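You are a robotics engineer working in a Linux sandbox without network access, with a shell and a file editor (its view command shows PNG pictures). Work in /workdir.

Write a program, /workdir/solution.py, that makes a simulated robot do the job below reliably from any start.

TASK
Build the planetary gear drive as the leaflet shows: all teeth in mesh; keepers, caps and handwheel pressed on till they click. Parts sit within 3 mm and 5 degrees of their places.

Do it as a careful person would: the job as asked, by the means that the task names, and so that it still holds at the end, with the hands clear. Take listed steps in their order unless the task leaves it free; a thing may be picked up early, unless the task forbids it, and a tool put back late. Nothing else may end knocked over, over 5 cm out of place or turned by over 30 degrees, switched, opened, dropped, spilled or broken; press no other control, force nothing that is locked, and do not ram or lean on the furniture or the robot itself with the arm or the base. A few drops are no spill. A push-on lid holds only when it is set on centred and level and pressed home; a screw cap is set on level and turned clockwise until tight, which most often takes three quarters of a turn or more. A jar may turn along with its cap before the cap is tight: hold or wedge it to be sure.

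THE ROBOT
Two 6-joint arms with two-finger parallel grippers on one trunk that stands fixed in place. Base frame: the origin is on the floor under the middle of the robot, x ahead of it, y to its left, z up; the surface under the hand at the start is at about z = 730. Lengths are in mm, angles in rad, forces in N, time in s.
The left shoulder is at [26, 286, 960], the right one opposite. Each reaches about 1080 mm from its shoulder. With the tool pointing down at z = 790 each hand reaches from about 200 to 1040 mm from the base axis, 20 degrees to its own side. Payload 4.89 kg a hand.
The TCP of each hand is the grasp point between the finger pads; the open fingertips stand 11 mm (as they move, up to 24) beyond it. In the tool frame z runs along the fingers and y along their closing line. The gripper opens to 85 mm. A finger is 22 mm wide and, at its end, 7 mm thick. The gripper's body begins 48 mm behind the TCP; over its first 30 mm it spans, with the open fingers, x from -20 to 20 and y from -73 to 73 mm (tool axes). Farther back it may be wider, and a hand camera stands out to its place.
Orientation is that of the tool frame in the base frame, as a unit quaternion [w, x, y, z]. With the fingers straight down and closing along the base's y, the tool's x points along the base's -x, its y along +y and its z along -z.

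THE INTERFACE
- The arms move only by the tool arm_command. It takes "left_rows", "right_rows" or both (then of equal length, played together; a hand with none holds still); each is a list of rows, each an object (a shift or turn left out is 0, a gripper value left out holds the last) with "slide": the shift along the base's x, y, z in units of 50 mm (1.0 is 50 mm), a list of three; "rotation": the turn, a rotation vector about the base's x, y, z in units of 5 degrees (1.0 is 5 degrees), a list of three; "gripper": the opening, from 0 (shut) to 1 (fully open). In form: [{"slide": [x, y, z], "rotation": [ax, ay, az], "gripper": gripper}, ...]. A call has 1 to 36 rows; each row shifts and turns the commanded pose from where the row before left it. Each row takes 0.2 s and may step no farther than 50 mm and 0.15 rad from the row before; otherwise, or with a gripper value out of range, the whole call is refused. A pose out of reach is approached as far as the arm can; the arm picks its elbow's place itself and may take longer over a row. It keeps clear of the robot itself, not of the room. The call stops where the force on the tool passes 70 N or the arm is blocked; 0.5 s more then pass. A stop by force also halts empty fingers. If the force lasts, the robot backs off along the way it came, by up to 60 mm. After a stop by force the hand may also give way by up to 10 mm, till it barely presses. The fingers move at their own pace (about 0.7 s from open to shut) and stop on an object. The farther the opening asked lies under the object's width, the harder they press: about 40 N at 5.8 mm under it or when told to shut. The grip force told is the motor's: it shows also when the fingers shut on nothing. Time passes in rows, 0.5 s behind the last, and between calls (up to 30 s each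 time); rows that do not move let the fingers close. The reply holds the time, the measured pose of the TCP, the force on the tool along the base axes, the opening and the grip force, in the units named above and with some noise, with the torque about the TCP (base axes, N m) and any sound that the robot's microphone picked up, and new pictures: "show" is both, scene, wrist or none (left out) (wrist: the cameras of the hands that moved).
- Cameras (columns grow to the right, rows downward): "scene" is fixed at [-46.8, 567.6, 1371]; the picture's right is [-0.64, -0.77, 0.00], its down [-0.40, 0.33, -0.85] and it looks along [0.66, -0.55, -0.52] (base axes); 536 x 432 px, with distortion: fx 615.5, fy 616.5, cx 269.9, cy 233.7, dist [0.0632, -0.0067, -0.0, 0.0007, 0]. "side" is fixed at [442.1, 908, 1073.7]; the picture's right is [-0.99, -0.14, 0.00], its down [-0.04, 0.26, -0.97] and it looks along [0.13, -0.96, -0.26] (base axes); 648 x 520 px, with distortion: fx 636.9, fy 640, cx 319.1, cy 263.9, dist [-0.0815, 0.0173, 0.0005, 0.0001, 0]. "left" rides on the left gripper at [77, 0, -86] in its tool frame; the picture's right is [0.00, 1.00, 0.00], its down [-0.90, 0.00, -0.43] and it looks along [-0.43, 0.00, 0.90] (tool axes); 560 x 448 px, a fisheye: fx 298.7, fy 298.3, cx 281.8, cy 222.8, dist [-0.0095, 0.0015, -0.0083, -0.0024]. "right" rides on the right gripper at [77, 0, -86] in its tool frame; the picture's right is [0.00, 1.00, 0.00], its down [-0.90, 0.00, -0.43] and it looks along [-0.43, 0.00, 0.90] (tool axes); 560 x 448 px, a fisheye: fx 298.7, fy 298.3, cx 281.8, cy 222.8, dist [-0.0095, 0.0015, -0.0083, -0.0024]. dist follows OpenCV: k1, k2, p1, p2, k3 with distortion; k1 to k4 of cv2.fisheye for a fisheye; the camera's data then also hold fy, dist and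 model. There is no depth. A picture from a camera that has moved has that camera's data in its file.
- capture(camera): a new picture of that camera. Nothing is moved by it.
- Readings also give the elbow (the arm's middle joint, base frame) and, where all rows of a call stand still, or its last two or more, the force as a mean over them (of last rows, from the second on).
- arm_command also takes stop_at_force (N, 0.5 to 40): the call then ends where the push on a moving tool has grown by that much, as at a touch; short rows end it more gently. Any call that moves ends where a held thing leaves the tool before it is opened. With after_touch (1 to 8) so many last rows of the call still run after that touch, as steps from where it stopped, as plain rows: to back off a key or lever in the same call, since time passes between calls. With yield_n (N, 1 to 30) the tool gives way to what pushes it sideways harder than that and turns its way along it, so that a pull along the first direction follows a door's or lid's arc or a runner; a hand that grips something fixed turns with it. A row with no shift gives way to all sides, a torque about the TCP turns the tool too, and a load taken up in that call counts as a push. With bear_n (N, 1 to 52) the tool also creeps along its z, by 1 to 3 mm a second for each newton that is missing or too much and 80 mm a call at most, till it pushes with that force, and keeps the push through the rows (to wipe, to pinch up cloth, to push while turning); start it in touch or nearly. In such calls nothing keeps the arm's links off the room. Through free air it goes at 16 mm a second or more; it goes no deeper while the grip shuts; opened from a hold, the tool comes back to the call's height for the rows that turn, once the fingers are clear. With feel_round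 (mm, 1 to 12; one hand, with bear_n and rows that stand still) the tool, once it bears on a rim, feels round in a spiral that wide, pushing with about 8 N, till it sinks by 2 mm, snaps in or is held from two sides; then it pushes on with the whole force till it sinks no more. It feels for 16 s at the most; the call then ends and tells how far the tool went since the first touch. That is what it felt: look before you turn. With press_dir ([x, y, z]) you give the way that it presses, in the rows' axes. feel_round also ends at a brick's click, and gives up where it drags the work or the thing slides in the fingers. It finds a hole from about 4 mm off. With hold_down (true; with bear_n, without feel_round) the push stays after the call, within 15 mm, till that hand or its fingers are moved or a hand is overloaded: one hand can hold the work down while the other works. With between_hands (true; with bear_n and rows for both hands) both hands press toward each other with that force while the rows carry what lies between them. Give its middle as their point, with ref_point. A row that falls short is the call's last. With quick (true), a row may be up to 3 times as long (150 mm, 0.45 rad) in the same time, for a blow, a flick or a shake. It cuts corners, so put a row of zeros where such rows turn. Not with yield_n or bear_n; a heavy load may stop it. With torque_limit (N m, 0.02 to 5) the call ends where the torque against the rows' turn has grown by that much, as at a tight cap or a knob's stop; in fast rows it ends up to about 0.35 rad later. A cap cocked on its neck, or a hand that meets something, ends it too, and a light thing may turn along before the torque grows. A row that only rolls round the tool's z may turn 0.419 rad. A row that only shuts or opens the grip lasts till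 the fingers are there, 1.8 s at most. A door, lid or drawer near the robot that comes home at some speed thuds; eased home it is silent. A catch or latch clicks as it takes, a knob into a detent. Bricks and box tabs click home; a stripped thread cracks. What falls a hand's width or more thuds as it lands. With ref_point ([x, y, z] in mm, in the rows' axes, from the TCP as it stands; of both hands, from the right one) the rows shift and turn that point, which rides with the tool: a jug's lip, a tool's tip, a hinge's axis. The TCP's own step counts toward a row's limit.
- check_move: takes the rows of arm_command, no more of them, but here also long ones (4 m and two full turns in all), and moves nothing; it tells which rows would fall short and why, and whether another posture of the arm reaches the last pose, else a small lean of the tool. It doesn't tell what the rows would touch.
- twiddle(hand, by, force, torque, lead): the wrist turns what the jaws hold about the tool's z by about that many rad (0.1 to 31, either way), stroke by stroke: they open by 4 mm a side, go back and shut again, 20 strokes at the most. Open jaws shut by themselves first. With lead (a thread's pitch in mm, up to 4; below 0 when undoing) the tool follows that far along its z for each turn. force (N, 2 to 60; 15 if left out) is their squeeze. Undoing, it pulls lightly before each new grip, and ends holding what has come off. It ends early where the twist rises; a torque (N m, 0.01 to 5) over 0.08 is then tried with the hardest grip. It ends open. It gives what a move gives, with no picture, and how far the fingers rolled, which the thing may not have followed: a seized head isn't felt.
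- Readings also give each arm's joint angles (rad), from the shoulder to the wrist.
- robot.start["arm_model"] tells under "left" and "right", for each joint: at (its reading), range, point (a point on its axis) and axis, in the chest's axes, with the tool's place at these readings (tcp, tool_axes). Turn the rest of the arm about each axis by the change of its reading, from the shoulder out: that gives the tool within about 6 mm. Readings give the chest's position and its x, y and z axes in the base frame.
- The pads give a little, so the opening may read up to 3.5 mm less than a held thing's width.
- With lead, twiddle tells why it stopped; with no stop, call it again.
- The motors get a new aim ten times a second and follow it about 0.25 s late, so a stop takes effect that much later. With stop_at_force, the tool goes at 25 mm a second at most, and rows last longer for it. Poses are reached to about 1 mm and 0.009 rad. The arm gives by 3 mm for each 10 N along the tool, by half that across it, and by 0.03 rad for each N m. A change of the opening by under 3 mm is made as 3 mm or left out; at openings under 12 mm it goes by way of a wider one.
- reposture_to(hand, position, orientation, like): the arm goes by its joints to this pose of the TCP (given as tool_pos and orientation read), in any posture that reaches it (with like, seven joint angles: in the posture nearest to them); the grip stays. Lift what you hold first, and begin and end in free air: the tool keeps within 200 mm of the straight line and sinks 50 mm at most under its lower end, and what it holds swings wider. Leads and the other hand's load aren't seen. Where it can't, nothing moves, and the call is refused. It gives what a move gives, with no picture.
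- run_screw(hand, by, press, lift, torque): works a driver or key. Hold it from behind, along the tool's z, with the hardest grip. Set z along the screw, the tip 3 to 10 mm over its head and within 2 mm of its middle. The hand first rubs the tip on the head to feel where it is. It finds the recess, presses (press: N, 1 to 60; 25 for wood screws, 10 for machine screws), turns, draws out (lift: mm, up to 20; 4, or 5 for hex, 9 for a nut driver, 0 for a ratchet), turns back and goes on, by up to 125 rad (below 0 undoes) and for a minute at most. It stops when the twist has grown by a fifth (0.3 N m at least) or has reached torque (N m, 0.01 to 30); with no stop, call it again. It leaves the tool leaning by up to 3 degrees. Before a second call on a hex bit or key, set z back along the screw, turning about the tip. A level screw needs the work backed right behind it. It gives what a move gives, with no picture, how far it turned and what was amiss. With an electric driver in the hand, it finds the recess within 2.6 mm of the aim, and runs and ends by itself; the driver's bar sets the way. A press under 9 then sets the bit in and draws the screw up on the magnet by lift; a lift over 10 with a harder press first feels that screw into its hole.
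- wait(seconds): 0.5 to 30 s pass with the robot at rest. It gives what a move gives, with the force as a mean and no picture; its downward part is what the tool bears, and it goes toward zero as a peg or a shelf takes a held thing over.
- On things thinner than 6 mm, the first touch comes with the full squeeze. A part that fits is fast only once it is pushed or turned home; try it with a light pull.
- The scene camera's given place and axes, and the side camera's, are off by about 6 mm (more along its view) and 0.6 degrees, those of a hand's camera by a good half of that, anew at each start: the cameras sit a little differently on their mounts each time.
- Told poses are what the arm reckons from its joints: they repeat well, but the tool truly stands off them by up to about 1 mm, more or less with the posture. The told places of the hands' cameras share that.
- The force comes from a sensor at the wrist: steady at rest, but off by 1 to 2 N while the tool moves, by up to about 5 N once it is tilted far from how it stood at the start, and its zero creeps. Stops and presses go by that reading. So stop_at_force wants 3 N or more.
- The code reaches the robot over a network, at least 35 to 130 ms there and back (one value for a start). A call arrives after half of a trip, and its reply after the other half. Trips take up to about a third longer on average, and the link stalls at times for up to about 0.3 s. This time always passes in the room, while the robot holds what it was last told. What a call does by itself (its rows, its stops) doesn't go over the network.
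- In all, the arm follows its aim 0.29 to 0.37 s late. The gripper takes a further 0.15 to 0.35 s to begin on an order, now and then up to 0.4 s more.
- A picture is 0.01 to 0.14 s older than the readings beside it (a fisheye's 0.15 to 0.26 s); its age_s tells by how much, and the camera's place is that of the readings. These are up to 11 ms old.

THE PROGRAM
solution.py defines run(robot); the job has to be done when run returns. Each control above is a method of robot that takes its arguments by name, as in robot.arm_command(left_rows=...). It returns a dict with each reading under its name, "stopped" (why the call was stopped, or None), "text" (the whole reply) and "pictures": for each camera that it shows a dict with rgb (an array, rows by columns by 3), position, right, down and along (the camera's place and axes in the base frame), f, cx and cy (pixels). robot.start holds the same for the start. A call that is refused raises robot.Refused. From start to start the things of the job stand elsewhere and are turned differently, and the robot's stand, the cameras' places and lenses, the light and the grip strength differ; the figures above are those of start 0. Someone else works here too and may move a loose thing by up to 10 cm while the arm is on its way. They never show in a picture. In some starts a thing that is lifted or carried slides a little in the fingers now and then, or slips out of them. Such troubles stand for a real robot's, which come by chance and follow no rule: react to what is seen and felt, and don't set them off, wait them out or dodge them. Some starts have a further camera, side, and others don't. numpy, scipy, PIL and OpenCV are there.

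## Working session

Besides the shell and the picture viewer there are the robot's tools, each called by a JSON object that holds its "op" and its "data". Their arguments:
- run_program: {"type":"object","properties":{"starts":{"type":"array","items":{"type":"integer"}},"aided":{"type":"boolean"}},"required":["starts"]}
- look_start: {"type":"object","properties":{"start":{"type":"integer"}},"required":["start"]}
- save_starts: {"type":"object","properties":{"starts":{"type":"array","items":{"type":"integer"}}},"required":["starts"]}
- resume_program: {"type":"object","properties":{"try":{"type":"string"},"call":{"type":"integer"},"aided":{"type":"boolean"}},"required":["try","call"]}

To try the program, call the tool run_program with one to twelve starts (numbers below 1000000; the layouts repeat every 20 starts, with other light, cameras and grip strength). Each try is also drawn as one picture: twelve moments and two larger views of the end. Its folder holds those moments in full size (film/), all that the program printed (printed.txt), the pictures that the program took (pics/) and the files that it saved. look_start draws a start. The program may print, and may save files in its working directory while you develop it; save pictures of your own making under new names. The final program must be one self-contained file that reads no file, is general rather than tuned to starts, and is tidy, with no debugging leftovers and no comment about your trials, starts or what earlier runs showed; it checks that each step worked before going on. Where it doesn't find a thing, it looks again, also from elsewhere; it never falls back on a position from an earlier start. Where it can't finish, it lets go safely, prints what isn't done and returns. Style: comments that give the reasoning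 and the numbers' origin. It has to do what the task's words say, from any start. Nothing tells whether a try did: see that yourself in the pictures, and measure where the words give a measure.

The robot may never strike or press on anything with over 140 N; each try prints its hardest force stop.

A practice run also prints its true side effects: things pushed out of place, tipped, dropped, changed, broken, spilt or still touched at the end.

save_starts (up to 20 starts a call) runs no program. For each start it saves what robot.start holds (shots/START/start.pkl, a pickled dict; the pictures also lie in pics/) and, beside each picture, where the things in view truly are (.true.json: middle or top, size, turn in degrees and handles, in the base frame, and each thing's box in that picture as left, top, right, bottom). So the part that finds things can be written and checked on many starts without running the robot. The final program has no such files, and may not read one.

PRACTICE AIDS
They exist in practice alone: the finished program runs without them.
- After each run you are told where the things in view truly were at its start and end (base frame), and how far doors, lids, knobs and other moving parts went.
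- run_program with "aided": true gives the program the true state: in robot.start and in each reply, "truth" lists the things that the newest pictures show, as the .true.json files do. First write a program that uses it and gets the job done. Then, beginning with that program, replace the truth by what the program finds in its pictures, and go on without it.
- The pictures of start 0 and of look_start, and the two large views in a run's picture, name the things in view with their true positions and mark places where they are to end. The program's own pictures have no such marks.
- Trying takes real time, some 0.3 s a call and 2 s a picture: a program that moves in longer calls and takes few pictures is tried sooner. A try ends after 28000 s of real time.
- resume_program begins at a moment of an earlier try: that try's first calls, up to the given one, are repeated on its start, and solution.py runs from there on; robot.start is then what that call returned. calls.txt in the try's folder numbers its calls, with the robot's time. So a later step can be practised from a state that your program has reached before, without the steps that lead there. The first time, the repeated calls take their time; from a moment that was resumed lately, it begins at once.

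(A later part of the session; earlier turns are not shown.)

View /workdir/v/a.png

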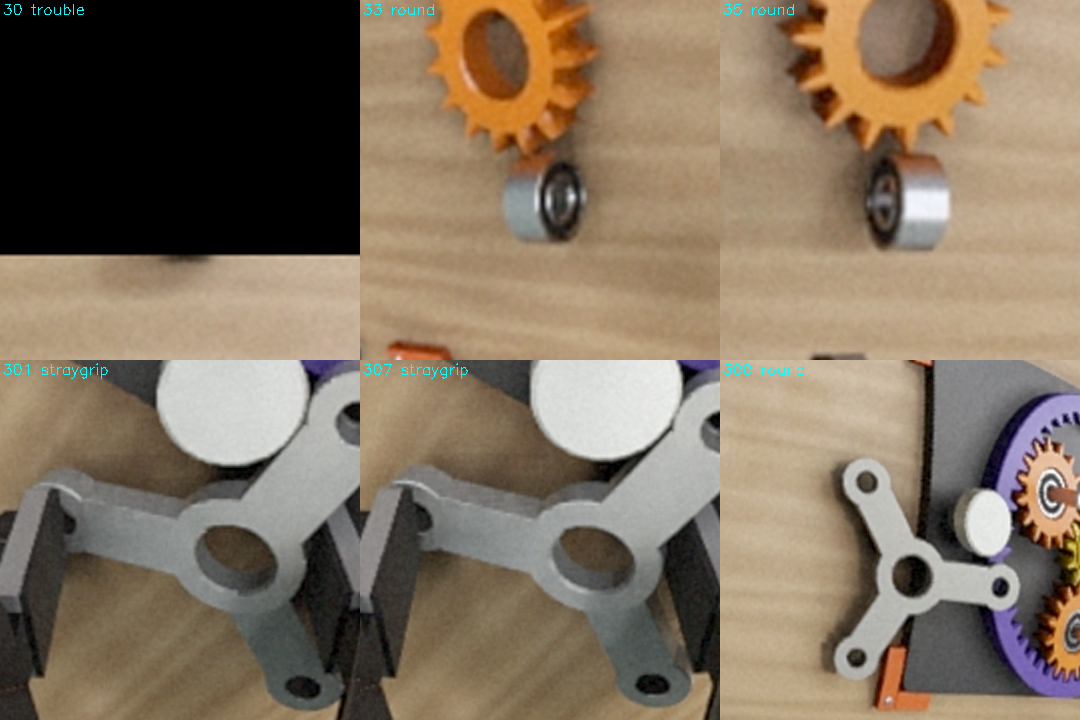

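```bash
cd /workdir && wc -l src/*.py && cat src/d_stray.py
```

```text
   41 src/a_head.py
   83 src/b_kit.py
  234 src/c_view.py
  161 src/d_find.py
  166 src/d_stray.py
  224 src/e_hand.py
   75 src/f_bench.py
  633 src/g_job.py
 1617 total
# ---------------------------------------------------------------------------------------------
# Strays: parts that fell, and may lie in any way on the table or on the drive
# ---------------------------------------------------------------------------------------------

def drums(*layers, at=(0, 0)):
    """A solid of drums about one axis: x, y, bottom, top, bore and outer radius (of a gear, half way up its teeth)."""
    return [(*at, *layer) for layer in layers]


def rims(*circles):
    return np.vstack([arc(radius, z, 20 if radius < 9 else 36) for radius, z in circles])


SOLID = {
    'bearing': drums((0, 11, 4.3, 11)),
    'planet': drums((0, 12, 11.4, 22)),
    'sun': drums((0, 12, 0, 17.5), (12, 35, 0, 7.8)),
    'ring': drums((0, 12, 63.5, 75)),
    'keeper': drums((0, 13, 4.3, 7.5), (13, 21, 0, 13.1)),
    'carrier': drums((0, 11, 8.8, 14.4)) + [drum for pin in PINS for drum in
                                            drums((0, 11, 4.4, 9.2), at=pin) + drums((0, 11, 0, 8.5), at=0.58 * pin)],
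    'cap': drums((0, 10, 4.3, 7.8), (10, 12.7, 0, 7.8)),
    'wheel': drums((0, 11, 7.8, 21.3), (11, 16, 0, 21.3)),
    # What else shows on the plate; the lettering counts with the pins.
    'pins': [(*pin, 0, 32, 0, 4) for pin in PINS] + [(*pin, 0, 10.5, 0, 4) for pin in [(0, 0)] + KEEPER_PINS]
    + [(LABEL[0], LABEL[1] + y, 0, 0.1, 0, 7) for y in (-12, 0, 12)],
    'brackets': [(a * x, b * y, -8, 2, 0, 11)
                 for x, y in ((83, 103), (83, 84), (64, 103)) for a in (1, -1) for b in (1, -1)],
}
SAME_COLOUR = dict.fromkeys(GREY, GREY + ('pins', 'cap')) | {'planet': ('planet', 'sun', 'brackets')}
TWO_SIDED = ('bearing', 'planet', 'ring', 'carrier')    # the same either way up
# About how many square mm of the part show in a picture.
FACE = {'bearing': 400, 'planet': 1200, 'sun': 1100, 'ring': 5500,
        'keeper': 550, 'carrier': 2000, 'cap': 250, 'wheel': 1500}
# The smooth edges at both ends. A cap's or the handwheel's bore tells which end is which.
RIMS = {
    'bearing': rims(*[(radius, z) for radius in (4.3, 5.9, 9.1, 10.9) for z in (0, 11)]),
    'planet': rims((11.4, 0), (11.4, 12)),
    'sun': rims((7.7, 35), (7.8, 12.5)),
    'ring': rims((75, 0), (75, 12)),
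    'keeper': rims((4.3, 0), (7.5, 0), (13.1, 13), (13.1, 20)),
    'carrier': np.vstack([OUTLINE['carrier'][::2], OUTLINE['carrier'][1::2] * [1, 1, 0, 1, 1]]),
    'cap': rims((4.3, 0), (7.8, 0), (7.6, 12.7)),
    'wheel': rims((7.8, 0), (21.3, 0), (21.3, 16)),
}
# Where a drum's side shows against the background: points 2.5 mm apart, as signed radius and height.
SIDES = {kind: np.array([(sign * (radius + 0.1), z) for x, y, bottom, top, _, radius in SOLID[kind] if x == y == 0
                         for z in np.arange(bottom + 1.25, top, 2.5) for sign in (1, -1)]) for kind in RIMS}


def covers(kind, eye, rays, margin=0.0):
    """From 0 to 1: does each line of sight meet the solid? Eye and rays are given in the solid's frame."""
    dx, dy, dz = np.moveaxis(rays, -1, 0)
    dz = np.where(np.abs(dz) < 1e-4, 1e-4, dz)
    depth = -np.inf
    for x, y, bottom, top, bore, radius in SOLID[kind]:
        ex, ey, ez = np.moveaxis(eye - np.float32([x, y, 0]), -1, 0)
        ends = (bottom - ez) / dz, (top - ez) / dz
        nearest = np.clip(-(ex * dx + ey * dy) / (dx * dx + dy * dy + 1e-9), np.minimum(*ends), np.maximum(*ends))
        inner, first, last = (np.sqrt((ex + t * dx) ** 2 + (ey + t * dy) ** 2) for t in (nearest, *ends))
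        depth = np.maximum(depth, np.minimum(radius - inner, np.maximum(first, last) - (bore or -10)))
    return np.clip(0.5 + (depth + margin) / 2, 0, 1)


def within(kind, points):
    """Which points, in the solid's frame, lie inside it."""
    inside, z = False, points[..., 2]
    for x, y, bottom, top, bore, radius in SOLID[kind]:
        squared = (points[..., 0] - x) ** 2 + (points[..., 1] - y) ** 2
        inside = inside | ((z > bottom) & (z < top) & (squared >= bore ** 2) & (squared < radius ** 2))
    return inside


class Witness:
    """What one picture says about a stray near a place: where its colour shows, and where edges run."""

    def __init__(self, ground, kind, place, known):
        self.view, self.kind = ground.view, kind
        reach = RADIUS[kind] + 24
        skip = int(np.ceil(reach / 24))         # leaves some 700 lines of sight
        points, like = ground.points[::skip, ::skip], ground.unexplained(kind, known)[::skip, ::skip]
        middle = along_sight(self.view, np.r_[place[:2], TABLE + 18], points[0, 0, 2])
        use = (np.linalg.norm(points - middle, axis=-1) < reach) & np.isfinite(like)
        self.rays = np.float32((points[use] - self.view.at) / 100)
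        # Shaded and hidden faces lack the colour, so its absence counts for less than its presence.
        self.votes = (like[use] - 0.3) / 0.7 * (skip * ground.STEP) ** 2 / FACE[kind]

    def colour(self, origins, axes):
        eye = np.float32((self.view.at - origins)[:, None] @ axes)
        return np.tanh(covers(self.kind, eye, self.rays @ np.float32(axes)) @ self.votes)

    def edges(self, origins, axes):
        eye = (self.view.at - origins)[:, None] @ axes
        rim, side = RIMS[self.kind], SIDES[self.kind]
        across = np.cross([0, 0, 1], eye)
        across /= np.linalg.norm(across, axis=-1, keepdims=True)
        points = np.concatenate([rim[:, :3] + 0 * eye, side[:, :1] * across + side[:, 1:] * [0, 0, 1]], axis=1)
        along = np.vstack([np.c_[-rim[:, 4], rim[:, 3], 0 * rim[:, 3]], np.tile([0, 0, 1], (len(side), 1))])
        sight = eye / np.linalg.norm(eye, axis=-1, keepdims=True)
        hidden = np.any([within(self.kind, points + way * sight) for way in (1.5, 5, 11)], axis=0)
        length = np.sqrt(np.maximum(1 - (sight * along).sum(-1) ** 2, 0))       # as it appears
        back = axes.transpose(0, 2, 1)
        support = edges_at(self.view, origins[:, None] + points @ back, along @ back, 1.0, 8)
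        return 2 * ((support - 0.25) * length * ~hidden).mean(1)


class Stray:
    """A part in any pose: its middle, at half height on its axis, and its axes."""

    def __init__(self, kind, middle, axes):
        self.kind, self.middle, self.axes = kind, middle, axes
        if kind in TWO_SIDED and axes[2, 2] < 0:
            self.axes = axes * [1, -1, -1]

    def put(self, points):
        return (np.asarray(points, float) - [0, 0, HEIGHT[self.kind] / 2]) @ self.axes.T + self.middle

    def as_part(self):
        """The part standing on the table at the same place."""
        return Part(self.kind, [*self.middle[:2], TABLE, np.arctan2(self.axes[1, 0], self.axes[0, 0])], 1.0)

    def stands(self, plate):
        """Whether it is upright on the table, as nearly as the fit tells (2 mm, 10 degrees), and off the plate."""
        return (self.axes[2, 2] > np.cos(18 * DEG) and self.middle[2] - HEIGHT[self.kind] / 2 < TABLE + 3
                and off_plate(self.as_part().outline(), plate).min() > -2)


def fit_stray(kind, witnesses, place, known):
    """The pose that explains all pictures best, found by a random search that narrows down, and its score."""
    rng = np.random.default_rng(0)
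    half = np.array([0, 0, HEIGHT[kind] / 2])
    twins = [part.pose[:3] + half for part in known if part.kind == kind]

    def rate(middles, turns):
        axes = turns.as_matrix()
        origins = middles - axes @ half
        lowest = np.min([origins[:, 2] + z * axes[:, 2, 2] - radius * np.hypot(axes[:, 0, 2], axes[:, 1, 2])
                         for _, _, bottom, top, _, radius in SOLID[kind] for z in (bottom, top)], axis=0)
        # It can't lie in the table, nor where another of its kind is known to be.
        clash = 0.05 * np.maximum(TABLE - 1 - lowest, 0)
        clash += sum(np.linalg.norm(middles - twin, axis=1) < 8 for twin in twins)
        return (np.mean([witness.colour(origins, axes) for witness in witnesses], axis=0) - clash,
                np.mean([witness.edges(origins, axes) for witness in witnesses], axis=0))

    count, spread = 1200, 4 + RADIUS[kind] / 8
    middles = np.r_[place[:2], TABLE + 20] + rng.normal(size=(count, 3)) * [spread, spread, 10]
    tilts = rng.choice([0, 0, PI / 2, PI], count) + rng.normal(0, 20 * DEG, count)
    turns = Rotation.from_euler('ZYZ', np.c_[rng.uniform(-PI, PI, count), tilts, rng.uniform(-PI, PI, count)])
    scores = sum(rate(middles, turns))
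    for number, step in zip(np.geomspace(40, 3, 24).astype(int), np.geomspace(3, 0.2, 24)):
        # Each of the best poses is replaced by the best of its own 16 variants, one of them turned over.
        parents = np.repeat(np.argsort(-scores)[:number], 16)
        shake = rng.normal(size=(number, 16, 6)) * rng.uniform(0, step, (number, 16, 1))
        shake[:, :2] = 0
        shake = shake.reshape(-1, 6)
        change = shake[:, 3:] * 1.5 / min(RADIUS[kind], 40)
        change[1::16, 0] = PI
        middles, turns = middles[parents] + shake[:, :3], turns[parents] * Rotation.from_rotvec(change)
        scores = sum(rate(middles, turns))
        best = 16 * np.arange(number) + scores.reshape(number, 16).argmax(1)
        middles, turns, scores = middles[best], turns[best], scores[best]
    k = scores.argmax()
    log('stray', kind, middles[k], 'axis', turns[k].as_matrix()[:, 2], np.ravel(rate(middles[[k]], turns[[k]])))  #DEV
    return Stray(kind, middles[k], turns[k].as_matrix()), float(scores[k])
```

```bash
cd /workdir && cat src/g_job.py
```

```text
# ---------------------------------------------------------------------------------------------
# The job
# ---------------------------------------------------------------------------------------------

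# The leaflet's steps: kind and pose in the plate's frame. With 12, 15 and 42 teeth all are in mesh when
# the sun has a tooth, and the ring a gap, toward each planet, and each planet has a tooth pointing outward.
STEPS = ([('bearing', (*pin, 0, 0)) for pin in [(0, 0)] + PINS] + [('planet', (*pin, 0, 0)) for pin in PINS]
         + [('sun', (0, 0, 0, 0)), ('ring', (0, 0, 0, PERIOD['ring'] / 2))]
         + [('keeper', (*pin, 0, 0)) for pin in KEEPER_PINS] + [('carrier', (0, 0, 11.5, 0))]
         + [('cap', (*pin, 22.5, 0)) for pin in PINS] + [('wheel', (0, 0, 24, 0))])
SNAPS = ('keeper', 'cap', 'wheel')
# Width between the pads, the fingertips' height over the part's underside, the TCP's distance from its middle.
# The sun is taken by its shaft, the ring by its wall, a keeper by its head (above the ring), and the
# carrier from the end of one arm to the notch between the other two, which centres it.
GRIP = {'bearing': (22, 2.5, 0), 'planet': (49.5, 2.5, 0.3), 'sun': (15.5, 18, 0), 'ring': (15.2, 2.5, 67.4),
        'keeper': (26, 14, 0), 'carrier': (64.7, 2.5, 17.3), 'cap': (16, 2.5, 0), 'wheel': (43, 3, 0)}
CLEAR = TABLE + 52              # above all loose parts (35) and the caps on the drive (44)
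# How high over its seat a part first meets a pin or another part.
MOUTH = {'bearing': 32, 'planet': 12, 'sun': 12, 'ring': 12, 'keeper': 12, 'carrier': 23, 'cap': 10, 'wheel': 11}
PLAY = 6.0                      # between each pad and the part as the open fingers come down


def grips(part, sides=(1, -1)):
    """The ways to hold a part: which finger is the outer one, and the hand's pose."""
    width, tips, offset = GRIP[part.kind]
    for side in sides:
        for way in part.pose[3] + np.arange(0, 2 * PI - 0.01, PERIOD.get(part.kind, 10 * DEG)):
            yaw = wrap(way - side * PI / 2)
            if abs(yaw) < 92 * DEG:
                yield side, np.r_[part.pose[:3] + offset * heading(way) + [0, 0, tips + tip_reach(width)], yaw]


def finger_room(pos, axes, width, play, clutter):
    """The least distance from the opened fingers, which thicken toward the hand, to points above their tips."""
    x, y, z = ((clutter - pos) @ axes).T
    up = z + tip_reach(width)
    beyond = np.maximum(width / 2 - np.abs(y), np.abs(y) - (width / 2 + play + 7 + 0.4 * np.maximum(up, 0)))
    beside = np.abs(x) - FINGER_HALF
    distance = np.hypot(np.maximum(beyond, 0), np.maximum(beside, 0)) + np.minimum(np.maximum(beyond, beside), 0)
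    return float(np.min(distance, where=up > -1, initial=50))


class StrayGrip:
    """A way to take a stray and to set it down nearer to upright.

    With the closing line level and across the part's axis, leaning the hand tips the part.
    """
    MOST_LEAN = 45 * DEG        # a little farther, and the camera meets the table

    def __init__(self, stray, point, width, yaw, lean, shallow, aside, play):
        self.width, self.yaw, self.lean, self.play = width, yaw, lean, play
        self.axes = hand_axes(yaw, lean)
        # The fingertips reach 5 mm past the point. Where things are in the way, they stay higher or to one side.
        self.pos = point + self.axes @ [aside, 0, tip_reach(width) - 5] + [0, 0, shallow]
        self.lowest = self.pos[2] - tip_reach(width) * np.cos(lean) - FINGER_HALF * abs(np.sin(lean))
        ahead, across, up = stray.axes[:, 2] @ turn(yaw)
        upright = lean + (np.arctan2(ahead, up) + PI / 4) % (PI if stray.kind in TWO_SIDED else 2 * PI) - PI / 4
        # What tilt is left, the part loses by its weight, or else in a further turn.
        self.last_lean = float(np.clip(upright, -self.MOST_LEAN, self.MOST_LEAN))
        tilt_left = abs(upright - self.last_lean)
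        if abs(across) > 0.9:       # held by its ends, it would only roll
            self.last_lean, tilt_left = lean, PI / 2
        self.cost = 4 * tilt_left + abs(lean) + 0.25 * (shallow + abs(aside)) + 3 / play


def stray_grips(stray, middle_yaw):
    """All grips worth weighing, and the points of the stray itself that the fingers must miss."""
    kind, up = stray.kind, stray.axes[2, 2]
    width, _, offset = GRIP[kind]
    level, own = HEIGHT[kind] / 2, np.zeros((0, 3))
    # A part of two drums is held by the thin one only while that is on top.
    if kind == 'keeper':
        width, level, own = (15, 6.5, arc(12, 13, 36)[:, :3]) if up < -0.8 else (26, 17, own)
    if kind == 'sun':
        width, level, own = (15.5, 24, arc(17, 12, 36)[:, :3]) if up > 0.8 else (40, 6, own)
    found = []
    # A drum on its side is squeezed away unless the fingertips pass its middle.
    heights = range(4 if abs(up) < 0.5 else 8)
    for way in np.arange(0, 2 * PI - 0.01, PERIOD['carrier'] if kind == 'carrier' else 6 * DEG):
        across = stray.axes @ heading(way)
        if abs(across[2]) > (0.5 if kind == 'carrier' else 0.3):
            continue
        point = stray.put(offset * heading(way) + [0, 0, level])
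        for side in (1, -1) if offset > 1 else (1,):
            swing = wrap(np.arctan2(across[1], across[0]) - side * PI / 2 - middle_yaw)
            yaw = middle_yaw + np.clip(swing, -165 * DEG, 165 * DEG)
            leaning = itertools.product(np.array([-45, -30, -15]) * DEG, heights, [0], (PLAY, 3))
            straight = itertools.product([0.0], heights[::2], range(-8, 9, 2), (PLAY, 3, 1.5))
            for choice in itertools.chain(leaning, straight):
                grip = StrayGrip(stray, point, width, yaw, *choice)
                grip.cost += 6 * abs(across[2]) + 0.2 * abs(swing)
                if grip.lowest > TABLE + 1.5:
                    found.append(grip)
    if kind == 'cap' and abs(up) < 0.3:
        # Between the gears its flat ends need less room. That grip doesn't turn it up, but gets it out.
        yaw = middle_yaw + wrap(np.arctan2(stray.axes[1, 2], stray.axes[0, 2]) + PI / 2 - middle_yaw, PI)
        found += [StrayGrip(stray, stray.middle, HEIGHT[kind], yaw, 0.0, *choice)
                  for choice in itertools.product((4, 7), range(-6, 7, 2), (3, 1.5))]
    return found, stray.put(own)


class Job:
    def __init__(self, robot):
        self.robot = robot
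        self.hands = [Hand(robot, 'left'), Hand(robot, 'right')]
        self.bench = Bench()
        self.plate = None
        self.built = []             # the parts on the plate, in its frame
        self.last_seen = None       # where the part of the present step was last known to be
        self.slides = 0             # how often it was seen to slide in the fingers

    # -- moving about

    def fits(self, hand, pos, yaw, opening, lean, margin):
        """Whether the arm reaches a pose and keeps a margin from the big things there."""
        return (hand.stretch(pos, hand_axes(yaw, lean)) < 0.99
                and self.bench.headroom(hand.hull(pos, yaw, opening, lean)) > margin)

    def take_turn(self, hand):
        """Only one hand is over the table at a time; the other waits high up before its shoulder."""
        for other in self.hands:
            if other is not hand and not other.parked:
                self.park(other)
        hand.parked = False

    def park(self, hand):
        self.travel(hand, np.array([400, 380 * hand.sign, 1000.0]), 0.0)
        hand.parked = True

    def travel(self, hand, pos, yaw, opening=None, lean=0.0):
        """Goes to a pose above the parts. If leaflet, wall or the arm's reach forbid the straight way, it draws back."""
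        def room(pose):
            hull = hand.hull(pose[:3], pose[3], max(hand.width(), opening or 0), pose[4])
            return min(self.bench.headroom(hull), (1.01 - hand.stretch(pose[:3], hand_axes(*pose[3:]))) * REACH)

        def least_room(way):
            return min(room(pose) for a, b in zip(way, way[1:]) for pose in np.linspace(a, b, 12))

        start, end = np.r_[hand.pos, hand.yaw, hand.lean], np.r_[pos, yaw, lean]
        needed = min(12, room(start) - 4, room(end) - 4)
        way = [start, end]
        if least_room(way) < needed:
            ahead, outward = np.eye(5)[0], hand.sign * np.eye(5)[1]
            detours = [[start, start - back * d, end - back * d, end]
                       for back in range(40, 240, 40) for d in (ahead, outward)]
            way = max(detours, key=lambda way: min(least_room(way), needed))
        for pose in way[1:]:
            hand.go(pose[:3], yaw=pose[3], lean=pose[4], opening=opening, rest=int(pose is end))

    def look_down(self, hand, place, height):
        """A picture from above a place, or from as little aside as reach, leaflet and wall allow."""
        self.take_turn(hand)
        over = np.r_[place[:2], TABLE + height] - tool_axes(0) @ CAMERA_AT
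        inward = np.array([250, hand.shoulder[1], over[2]]) - over
        ways = np.array([[-1, 0, 0], inward / np.linalg.norm(inward), [0, -hand.sign, 0]])
        for shift in np.arange(0, 400, 10):
            for pos in over + shift * ways:
                if self.fits(hand, pos, 0.0, 85, 0.0, 15):
                    self.travel(hand, pos, 0.0, 85)
                    return hand.look()
        raise Trouble('no place to look from')

    # -- getting ready

    def search_plate(self):
        """The plate's rough pose, from the first pictures or else from high above the table."""
        for hand in self.hands:
            plate = find_plate(hand.view_of(self.robot.start['pictures'][hand.side]))
            if plate is not None:
                return plate
        for hand in self.hands:
            for place in ((500, 0), (400, 150 * hand.sign), (600, 250 * hand.sign)):
                plate = find_plate(self.look_down(hand, place, 400))
                if plate is not None:
                    return plate
        raise Trouble('the base plate was not found')

    def prepare(self, hand):
        """Touches the plate for the hand's true height, then calibrates its camera on the plate's edges."""
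        self.take_turn(hand)
        # No pin or bracket stands here, whichever end of the plate this is.
        bare = put([-55, -55, tip_reach(30)], np.r_[self.plate[:3], wrap(self.plate[3], PI)])
        hand.go(bare + [0, 0, 120], yaw=0.0, opening=30, rest=0)
        hand.go(bare + [0, 0, 12])
        if not hand.sink(bare[2] - 10, 4, step=2):
            raise Trouble('the plate was not felt')
        change = hand.reading()[0][2] - tip_reach(hand.width()) - self.plate[2]
        hand.lift += change
        hand.pos[2] -= change
        hand.go(hand.pos + [0, 0, 70], rest=0)
        TAG[0] = 'cal'  #DEV
        views = []
        # Several turns and heights tell the camera's shift from its tilt.
        for x, y, z, yaw in ((-60, 0, 160, 0), (-60, -70, 180, 0), (0, -65, 180, 90), (-60, 70, 180, 0),
                             (0, 65, 180, -90), (-60, 0, 250, 0), (40, 0, 250, 0)):
            pos = self.plate[:3] + [x, y, z] - tool_axes(yaw * DEG) @ CAMERA_AT
            while hand.stretch(pos) > 0.99:
                pos += [-5, 5 * hand.sign, 0]
            hand.go(pos, yaw=yaw * DEG, opening=85)
            views.append(hand.look())
        hand.calibrate(views, self.plate)
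        self.plate = hand.plate

    def scan(self, hand, place, height):
        """Looks down on a place and notes the loose parts. Returns the picture's map and those parts."""
        ground = Ground(self.look_down(hand, place, height), hand.plate)
        return ground, self.bench.add(ground.parts())

    def lookouts(self, sign):
        """Six pictures from 300 mm over these places cover one half of the table."""
        shifts = (60, 110), (-110, 110), (-270, 110), (-270, 330), (-110, 330), (60, 330)
        return [self.plate[:2] + [x, y * sign] for x, y in shifts]

    def survey(self, hand):
        TAG[0] = 'survey'  #DEV
        for place in self.lookouts(hand.sign):
            self.bench.take_in(self.scan(hand, place, 300)[0])

    # -- strays

    def nearer_hand(self, place):
        """The hand that reaches a place better; the one that is out already has a small lead."""
        return min(self.hands, key=lambda hand: hand.stretch(np.r_[place[:2], TABLE]) + 0.08 * hand.parked)

    def known(self, hand, loose):
        return [Part(part.kind, compose(hand.plate, part.pose)) for part in self.built] + loose

    def examine(self, hand, kind, place, loose):
        """Four pictures from all round a place. Returns the stray there, or None."""
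        TAG[0] = 'round'  #DEV
        height = 165 + RADIUS[kind]
        grounds = [Ground(self.look_down(hand, place[:2] + height * np.array(shift), height), hand.plate, 1.3)
                   for shift in ((-0.15, 0), (-0.15, 0.65), (-0.75, 0), (-0.15, -0.65))]
        known = self.known(hand, loose)
        stray, score = fit_stray(kind, [Witness(ground, kind, place, known) for ground in grounds], place, known)
        return stray if score > 0.5 and not self.bench.foreign[self.bench.cells(stray.middle)] else None

    def search(self, kind, loose):
        """Looks for a part that is none of the known ones: where it was last, on the plate, then everywhere."""
        lookouts = sorted(self.lookouts(1) + self.lookouts(-1), key=lambda place: apart(place, self.last_seen))
        between = [place + [60, 70 * np.sign(place[1] - self.plate[1])] for place in lookouts]
        examined = []
        for place in [self.last_seen[:2] - [40, 0], self.plate[:2] - [50, 0]] + lookouts + between:
            hand = self.nearer_hand(place + [60, 0])
            TAG[0] = 'search'  #DEV
            ground = self.scan(hand, place, 270)[0]
            like = ground.unexplained(kind, self.known(hand, loose))
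            like[self.bench.foreign[self.bench.cells(ground.points)]] = 0
            blobs = ground.blobs(kind, like, 0.25)
            log('blobs', place, [(p[:2].round().tolist(), round(s, 2)) for p, s in blobs])  #DEV
            for guess, _ in blobs[:3]:
                if all(apart(guess, other) > 10 for other in examined):
                    examined.append(guess)
                    hand = self.nearer_hand(guess)
                    stray = self.examine(hand, kind, guess, loose)
                    if stray:
                        return hand, stray
        return None

    def recover(self, kind):
        """Finds the part of the present step again and sees to it that it stands upright on the table."""
        wanted = {other for other, _ in STEPS[len(self.built):]}
        loose = [part for part in self.bench.loose if part.kind in wanted]
        for _ in range(8):
            found = self.search(kind, loose)
            if not found:
                return
            hand, stray = found
            self.bench.loose = list(loose)
            self.last_seen = stray.middle
            if stray.stands(hand.plate):
                self.bench.add([stray.as_part()])
                return
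            self.move_stray(hand, stray)
< truncated lines 275-345 >
...ight(grip.pos[2] + RADIUS[kind] / 2 + 25))
        if hand.sink(grip.pos[2], 6, step=3) and hand.pos[2] > grip.pos[2] + 2:
            raise Trouble('a finger met something beside the %s' % kind)
        got = hand.grip(grip.width - 9)
        TAG[0] = 'straygrip'  #DEV
        hand.look()  #DEV
        if abs(got - grip.width) > 4:
            hand.grip(opening)
            raise Trouble('the fingers closed to %.0f mm on the %s' % (got, kind))
        held = (stray.middle - grip.pos) @ grip.axes
        pose = self.free_spot(hand, kind, grip, held)
        hand.load = Part(kind, [*(held - [0, 0, HEIGHT[kind] / 2]), 0])
        hand.taken_from = np.r_[pose[:2], TABLE - hand.load.pose[2], pose[3]]
        hand.go(hand.at_height(high), step=15, rest=0)
        self.travel(hand, np.r_[pose[:2], high], pose[3], lean=grip.last_lean)
        hand.sink(pose[2] + HEIGHT[kind] / 2 + min(RADIUS[kind], 25) + 5, 6, step=4)
        hand.sink(pose[2], 4)
        self.last_seen = hand.pos + hand_axes(hand.yaw, hand.lean) @ held
        log('set down', self.last_seen, hand.force())  #DEV
        self.let_go(hand, 4)

    # -- taking a part

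    def hand_for(self, part, place):
        return min(self.hands, key=lambda hand: hand.stretch(part.pose) + hand.stretch(compose(self.plate, place.pose)))

    def locate(self, place):
        """Finds a loose part for this place and measures it from above. Returns hand, part and map."""
        for _ in range(8):
            if not any(part.kind == place.kind for part in self.bench.loose):
                self.recover(place.kind)
            choice = [part for part in self.bench.loose if part.kind == place.kind]
            if not choice:
                break
            guess = max(choice, key=lambda part: part.quality)
            self.last_seen = guess.pose
            hand = self.hand_for(guess, place)
            self.bench.forget(guess.pose, 15)
            TAG[0] = 'over'  #DEV
            ground, parts = self.scan(hand, guess.pose, 280 if place.kind == 'ring' else 225)
            # The lamp's glare can wash out a part's colour; where one is known to be, clear edges are enough.
            pose, edges = fit_part(ground.view, place.kind, guess.pose, 3)
            if edges > LEAST_EDGES[place.kind] + 0.15:
                parts.append(Part(place.kind, pose))
            for part in parts:
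                if part.kind == place.kind and apart(part.pose, guess.pose) < 15:
                    self.bench.forget(part.pose, 10)
                    return hand, part, ground
            log('NOT AT', guess.pose)  #DEV
        raise GiveUp('no %s was found' % place.kind)

    def drive(self, plate):
        """Points on all that stands on the plate."""
        pins = [arc(4, 32, 12, pin) for pin in PINS] + [arc(4, 10.5, 12, pin) for pin in [(0, 0)] + KEEPER_PINS]
        return put(np.vstack([np.vstack(pins)[:, :3]] + [part.outline() for part in self.built]), plate)

    def best_grip(self, hand, part, clutter, play, sides=(1, -1)):
        """The grip with room for the fingers and the hand, and otherwise with the wrist turned least."""
        width = GRIP[part.kind][0]

        def merit(grip):
            pose = grip[1]
            headroom = self.bench.headroom(hand.hull(pose[:3], pose[3], width + 2 * play))
            return (min(finger_room(pose[:3], turn(pose[3]), width, play, clutter), 5) + min(headroom - 15, 0) / 2
                    - abs(pose[3]) - 500 * max(hand.stretch(pose[:3]) - 0.98, 0))

        grip = max(grips(part, sides), key=merit)
        log('grip', part.kind, grip[0], grip[1], 'merit', merit(grip))  #DEV
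        return grip

    def pick(self, hand, part, ground):
        """Takes a part off the table and notes how it sits in the fingers. Returns the grip's side."""
        width = GRIP[part.kind][0]
        points = ground.points[ground.shown & (ground.wood < 0.5)]
        clutter = np.vstack([points[(part.outside(points) > 6) & (off_plate(points, hand.plate) > -3)] + [0, 0, 6],
                             self.drive(hand.plate)])
        side, pose = self.best_grip(hand, part, clutter, PLAY)
        opening = width + 2 * PLAY
        if not self.fits(hand, pose[:3], pose[3], opening, 0.0, 4):
            self.move_stray(hand, Stray(part.kind, part.pose[:3] + [0, 0, HEIGHT[part.kind] / 2], turn(part.pose[3])))
            raise Trouble('the %s first had to be fetched with the hand leaning' % part.kind)
        self.travel(hand, np.r_[pose[:2], CLEAR + tip_reach(opening)], pose[3], opening)
        TAG[0] = 'hover'  #DEV
        near, score = fit_part(hand.look(), part.kind, part.pose, 4)
        log('hover', part.kind, part.pose, 'near-over', near - part.pose, score)  #DEV
        if score < 0.8 * LEAST_EDGES[part.kind] or apart(near, part.pose) > 2.5:
            raise Trouble('the %s is no longer where it was seen' % part.kind)
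        pose[:2] += (near - part.pose)[:2] / 2
        hand.go(np.r_[pose[:2], hand.pos[2]], rest=0)
        if hand.sink(pose[2], 6, step=4):
            raise Trouble('a finger met something beside the %s' % part.kind)
        got = hand.grip(width - 9)          # the full squeeze comes at 5.8 mm under the width
        TAG[0] = 'gripped'  #DEV
        view = hand.look()
        held, score = fit_part(view, part.kind, near, 4)
        log('gripped', got, 'held', relative(view.hand, held), 'moved', held - near, score)  #DEV
        if abs(got - width) > 2.5:
            hand.grip(opening)
            raise Trouble('the fingers closed to %.0f mm on the %s' % (got, part.kind))
        hand.load, hand.taken_from = Part(part.kind, relative(view.hand, held), score), np.r_[hand.pos, hand.yaw]
        hand.go(hand.at_height(CLEAR - hand.load.pose[2]), step=25, rest=0)
        return side

    # -- setting it on

    def hand_pose(self, hand, goal, yaw):
        """The hand's pose, nearest to this yaw, that puts the held part at the goal."""
        held = hand.load
        if held.kind in PERIOD:
            yaw += wrap(goal[3] - held.pose[3] - yaw, PERIOD[held.kind])
        return np.r_[goal[:3] - turn(yaw) @ held.pose[:3], yaw]

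    def check_hold(self, hand, view):
        """One picture can't tell a slide downward from one sideways, so a part that slid is taken anew."""
        kind = hand.load.kind
        expected = compose(view.hand, hand.load.pose)
        close_score = fit_part(view, kind, expected, 0)[1]
        wide, wide_score = fit_part(view, kind, expected, 6)
        shifted = apart(wide, expected) > 1.2 or abs(wrap(wide[3] - expected[3], PERIOD.get(kind, PI))) > 2 * DEG
        log('held', relative(view.hand, wide) - hand.load.pose, wide_score, close_score, hand.width())  #DEV
        # In shade over the dark plate, a part's edges can be less than half as clear as on the table.
        slid = close_score < 0.3 * hand.load.quality or (shifted and wide_score > close_score + 0.04)
        # If it seems to slide time after time, the picture is at fault, and feel has to do.
        self.slides += slid
        if abs(hand.width() - GRIP[kind][0]) > 2.5 or (slid and self.slides < 3):
            raise Trouble('the %s slid in the fingers' % kind)

    def lower(self, hand, seat):
        """Lowers the held part with a light push, and a firmer one after a catch on a chamfer. Returns the gap left."""
        gap = np.inf
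        for force in (8, 14, 14, 14):
            hand.sink(seat - 10, force)
            before, gap = gap, hand.reading()[0][2] - seat
            log('seat gap', gap, hand.force())  #DEV
            if gap < 1.5 or before - gap < 0.7 or hand.clicked:
                break
        return gap

    def set_on(self, hand, place, side):
        kind = place.kind
        goal = compose(hand.plate, place.pose)
        yaw = self.best_grip(hand, Part(kind, goal), self.drive(hand.plate), 3, (side,))[1][3]
        pose = self.hand_pose(hand, goal, yaw)
        self.travel(hand, np.r_[pose[:2], hand.pos[2]], pose[3])
        TAG[0] = 'held'  #DEV
        view = hand.look()
        self.check_hold(hand, view)
        pose = self.hand_pose(hand, compose(hand.plate_in(view), place.pose), yaw)
        hand.go(pose[:3] + [0, 0, MOUTH[kind] + 3], yaw=pose[3], step=10)
        log('aim', pose, 'reading-aim', hand.reading()[0] - pose[:3], 'plate change', hand.plate_in(view) - hand.plate)  #DEV
        slack = 3.5 if kind in SNAPS else 2.5       # a snap fit stands up to 2.5 mm high before the press
        gap = self.lower(hand, pose[2])
        if gap > slack and not hand.clicked:
            TAG[0] = 'stuck'  #DEV
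            hand.look()  #DEV
            hand.bear([{'slide': [0, 0, 0]}] * 5, 12, feel_round=2.5)
            gap = self.lower(hand, pose[2])
        log('seated', kind, hand.reading()[0] - pose[:3])  #DEV
        if gap > slack and not hand.clicked:
            raise Trouble('the %s stuck %.0f mm above its seat' % (kind, gap))
        hand.taken_from, self.last_seen = None, goal        # from here on it stays, whatever happens
        if kind in SNAPS and not hand.clicked:
            hand.sink(pose[2] - 20, 20)             # a weak grip holds about this much
            log('pressed', kind, hand.reading()[0] - pose[:3], hand.clicked)  #DEV
        self.let_go(hand, 3)

    def let_go(self, hand, play):
        hand.grip(min(hand.width() + 2 * play, 85))
        hand.load = None
        hand.go(hand.at_height(CLEAR + 8 + tip_reach(hand.width())), step=25)

    def press(self, hand, place):
        """Presses a snap fit home with the shut fingertips."""
        top = put(place.pose[:3] + [0, 0, HEIGHT[place.kind] + tip_reach(0)], hand.plate)
        above = np.r_[top[:2], CLEAR + 8 + tip_reach(0)]
        self.travel(hand, above, hand.yaw, 0)
        hand.sink(top[2] - 20, 38)                  # push fits take up to 30 N
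        log('fingertips', hand.reading()[0] - top, hand.clicked)  #DEV
        hand.go(above, step=25)
        if not hand.clicked:
            raise Trouble('the %s did not click' % place.kind)

    def sits(self, hand, place):
        """Whether a slanted picture shows the part at its place. One that stands high would seem shifted in it."""
        view = hand.look()
        goal = compose(hand.plate_in(view), place.pose)
        seen, edges = fit_part(view, place.kind, goal, 4)
        colour = Ground(view, hand.plate).colour_at(Part(place.kind, seen))
        log('after', place.kind, relative(goal, seen), edges, colour)  #DEV
        # The planets' teeth have to stand right for the sun and the ring; those show their mesh by going down.
        askew = place.kind == 'planet' and abs(wrap(seen[3] - goal[3], PERIOD['planet'])) > 4 * DEG
        return (apart(seen, goal) < 2.5 and not askew and edges > 0.7 * LEAST_EDGES[place.kind]
                and (colour > 0.3 or place.kind in GREY))

    def sits_after_all(self, hand, place):
        """A second look, with open fingers: a part that slipped just over its pin may have dropped home."""
        self.take_turn(hand)
        self.travel(hand, put(place.pose[:3] * [1, 1, 0] + [0, 0, 90], hand.plate), 0.0, 85)
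        return self.sits(hand, place)

    # -- the steps

    def make_free(self, hand):
        """After a trouble the hand rises, and what it still holds goes back to the table."""
        if hand.load and hand.width() < hand.asked + 3:
            # The loss is felt half a second late, so the part lies up to 100 mm back along the way.
            here = np.r_[hand.pos, hand.yaw]
            way = 0 * here if hand.taken_from is None else hand.taken_from - here
            self.last_seen = compose(here + way * 100 / max(np.linalg.norm(way[:2]), 100), hand.load.pose)
            hand.load = None
        if hand.load and (hand.clicked or hand.taken_from is None):     # a pull on it would lift the whole plate
            self.let_go(hand, 3)
        lowest = hand.load.pose[2] - 5 if hand.load else -tip_reach(hand.width())
        if hand.pos[2] + lowest < CLEAR:
            hand.go(hand.at_height(CLEAR - lowest), step=15)
        if hand.load:
            back = hand.taken_from
            self.travel(hand, np.r_[back[:2], hand.pos[2]], back[3])
            if not hand.sink(back[2] + 12, 6, step=4):
                hand.sink(back[2] - 6, 4)
            self.last_seen = compose(back, hand.load.pose)
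            self.let_go(hand, PLAY)

    def attempt(self, place, again):
        """One step of the leaflet. After a trouble it first finds out what became of the part."""
        hand = min(self.hands, key=lambda hand: hand.parked)
        if again:
            self.make_free(hand)
        if not (again and self.sits_after_all(hand, place)):
            if again:
                self.recover(place.kind)
            hand, part, ground = self.locate(place)
            self.set_on(hand, place, self.pick(hand, part, ground))
            TAG[0] = 'after'  #DEV
            if not self.sits(hand, place) and not hand.clicked:
                raise Trouble('the %s is not seen at its place' % place.kind)
        if place.kind in SNAPS and not hand.clicked:
            self.press(hand, place)

    def fit(self, place):
        self.last_seen, self.slides = self.plate, 0
        for hand in self.hands:
            hand.clicked = False
        for count in range(10):
            try:
                self.attempt(place, again=count > 0)
                self.built.append(place)
                return
            except Trouble as trouble:
                print('Step %d: %s.' % (len(self.built) + 1, str(trouble)[:150]))
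                log('TROUBLE', trouble)  #DEV
                TAG[0] = 'trouble'  #DEV
                [h.look() for h in self.hands if not h.parked]  #DEV
        raise GiveUp('the %s could not be fitted' % place.kind)

    def build(self):
        self.plate = self.search_plate()
        for hand in self.hands:
            self.prepare(hand)
            self.survey(hand)
        self.bench.find_big_things()
        self.bench.find_foreign_things()
        log('loose', len(self.bench.loose), [(p.kind, p.pose[:2].round().tolist()) for p in self.bench.loose])  #DEV
        self.assemble()

    def assemble(self):
        for kind, pose in STEPS[len(self.built):]:
            checkpoint(self, len(self.built))  #DEV
            self.fit(Part(kind, pose))

    def leave(self):
        """Puts down what is still held and takes the hands back to where they began, the one that is out first."""
        try:
            for hand in sorted(self.hands, key=lambda hand: hand.parked):
                self.make_free(hand)
                self.travel(hand, hand.home, 0.0)
        except (Trouble, GiveUp) as trouble:
            print('While leaving: %s.' % trouble)


def run(robot):
    job = Job(robot)
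    try:
        job.build()
    except (Trouble, GiveUp) as reason:
        print('Stopped: %s. Not fitted: %s.' % (reason, ', '.join(kind for kind, _ in STEPS[len(job.built):])))
    else:
        print('The drive is built.')
    job.leave()
```

```bash
cd /workdir && sed -n 272,350p src/g_job.py; cat t_res2.py; cat t_res_at.py; ls runs | tail -20; ls keep
```

```text
                self.bench.add([stray.as_part()])
                return
            self.move_stray(hand, stray)

    def free_spot(self, hand, kind, grip, held):
        """The hand's pose for setting a stray down on its own side, with room for the part and the leaning hand.

        It leans toward the outside: that keeps the wrist's links level, and so off the table.
        """
        yaw = -hand.sign * PI / 2
        axes = hand_axes(yaw, grip.last_lean)
        room = self.bench.room(hand.plate)

        def merit(spot):
            pos = spot + [0, 0, 12] - axes @ held
            hull = hand.hull(pos, yaw, grip.width + 2 * PLAY, grip.last_lean)
            low = hull[hull[:, 2] < CLEAR]
            upright = spot + [0, 0, 25]         # from there the part is taken in the usual way
            headroom = self.bench.headroom(np.vstack([hull, hand.hull(upright, 0.0, 85)]))
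            stretch = max(hand.stretch(pos, axes), hand.stretch(upright))
            return (min(room[self.bench.cells(spot)] - RADIUS[kind] - 15, room[self.bench.cells(low)].min(), 40)
                    + 10 * min(headroom - 30, 0) - 1000 * max(stretch - 0.9, 0) - 0.02 * apart(spot, grip.pos))

        spots = [np.array([x, y * hand.sign, TABLE]) for x in range(400, 721, 20) for y in range(100, 421, 20)]
        spot = max(spots, key=merit)
        log('spot', spot, merit(spot))  #DEV
        return np.r_[spot - axes @ held, yaw]

    def stray_grip(self, hand, stray, clutter):
        """The grip with room for fingers and wrist that brings a stray nearest to upright, and the fingers' room."""
        choices, own = stray_grips(stray, hand.wrist(stray.middle)[0])
        clutter = np.vstack([own, clutter])
        rooms = np.array([finger_room(grip.pos, grip.axes, grip.width, grip.play, clutter) for grip in choices])
        merits = np.minimum(rooms, 2) + 10 * np.minimum(rooms - 1, 0) - [grip.cost for grip in choices]
        for k in np.argsort(-merits):
            grip = choices[k]
            if self.fits(hand, grip.pos, grip.yaw, grip.width + 2 * grip.play, grip.lean, 12):
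                log('stray grip', grip.pos, np.degrees([grip.yaw, grip.lean, grip.last_lean]), grip.width, grip.play, 'cost', grip.cost, 'room', rooms[k])  #DEV
                return grip, rooms[k]
        raise GiveUp('the %s lies where the fingers cannot take it' % stray.kind)

    def drag(self, hand, stray, clutter):
        """Draws a cap that fell between the gears into the open, with the shut fingertips on its top.

        Returns False if there is no more room nearby.
        """
        walls = (clutter[clutter[:, 2] > stray.middle[2]] - stray.middle)[:, :2]
        shifts = [way * heading(a) for way in range(0, 17, 2) for a in np.arange(0, 360, 15) * DEG]
        shift = max(shifts, key=lambda shift: np.linalg.norm(walls - shift[:2], axis=1).min(initial=25))
        log('drag', shift)  #DEV
        if np.linalg.norm(shift) < 3:
            return False
        top = stray.middle + [0, 0, RADIUS['cap'] + tip_reach(0)]
        above = np.r_[top[:2], CLEAR + tip_reach(0)]
        yaw = max(np.arange(-90, 90, 15) * DEG, key=lambda yaw: finger_room(top, turn(yaw), 0, 0, clutter))
        self.travel(hand, above, yaw, 0)
        hand.sink(top[2] - 6, 3)
        hand.go(hand.pos + shift - [0, 0, 1], step=2)       # 1 mm deeper presses with 3 N
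        hand.go(above + shift, step=15)
        return True

    def move_stray(self, hand, stray):
        """Takes a stray to a free spot of the table, and turns it toward upright on the way."""
        kind = stray.kind
        plate = put(np.mgrid[-80:81:5, -100:101:5, :1].reshape(3, -1).T, hand.plate)
        clutter = np.vstack([self.drive(hand.plate), plate] + [part.outline() for part in self.bench.loose])
        clutter = clutter[np.linalg.norm(clutter - stray.middle, axis=1) < RADIUS[kind] + 50]
        grip, room = self.stray_grip(hand, stray, clutter)
        if kind == 'cap' and room < 1 and self.drag(hand, stray, clutter):
            return
        opening = grip.width + 2 * grip.play
        high = CLEAR + 55           # a part on edge hangs this far down
        self.travel(hand, np.r_[grip.pos[:2], high], grip.yaw, opening, grip.lean)
        hand.go(hand.at_height(grip.pos[2] + RADIUS[kind] / 2 + 25))
        if hand.sink(grip.pos[2], 6, step=3) and hand.pos[2] > grip.pos[2] + 2:
            raise Trouble('a finger met something beside the %s' % kind)
        got = hand.grip(grip.width - 9)
        TAG[0] = 'straygrip'  #DEV
        hand.look()  #DEV
def run(robot):
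    job = Job(robot); restore(job, RESUME)
    for h in job.hands: h.follow(1); h.parked = h.pos[2] > 950; h.home = h.pos * [0,0,0] + [550, 160 if h.sign > 0 else -365, 1030]; h.asked = h.width()
    job.bench.loose = [p for p in job.bench.loose if p.kind != LOST]
    try:
        job.assemble()
    except (Trouble, GiveUp) as trouble:
        print('Not done:', trouble)
    job.leave()
RESUME='/workdir/runs/029_start108/state14.gz'; LOST='cap'
028_start23401
028_start24570
028_start345602
028_start357791
028_start4563
028_start56784
028_start678905
028_start7886
028_start89007
028_start900128
029_start100
029_start103
029_start108
029_start115
030_start115
031_start108
032_start110
032_start117
032_start118
032_start119
final_013.py
final_026.py
final_027.py
src_013
src_014
src_021
src_025
src_026
src_027
src_031
src_pre_stray
```

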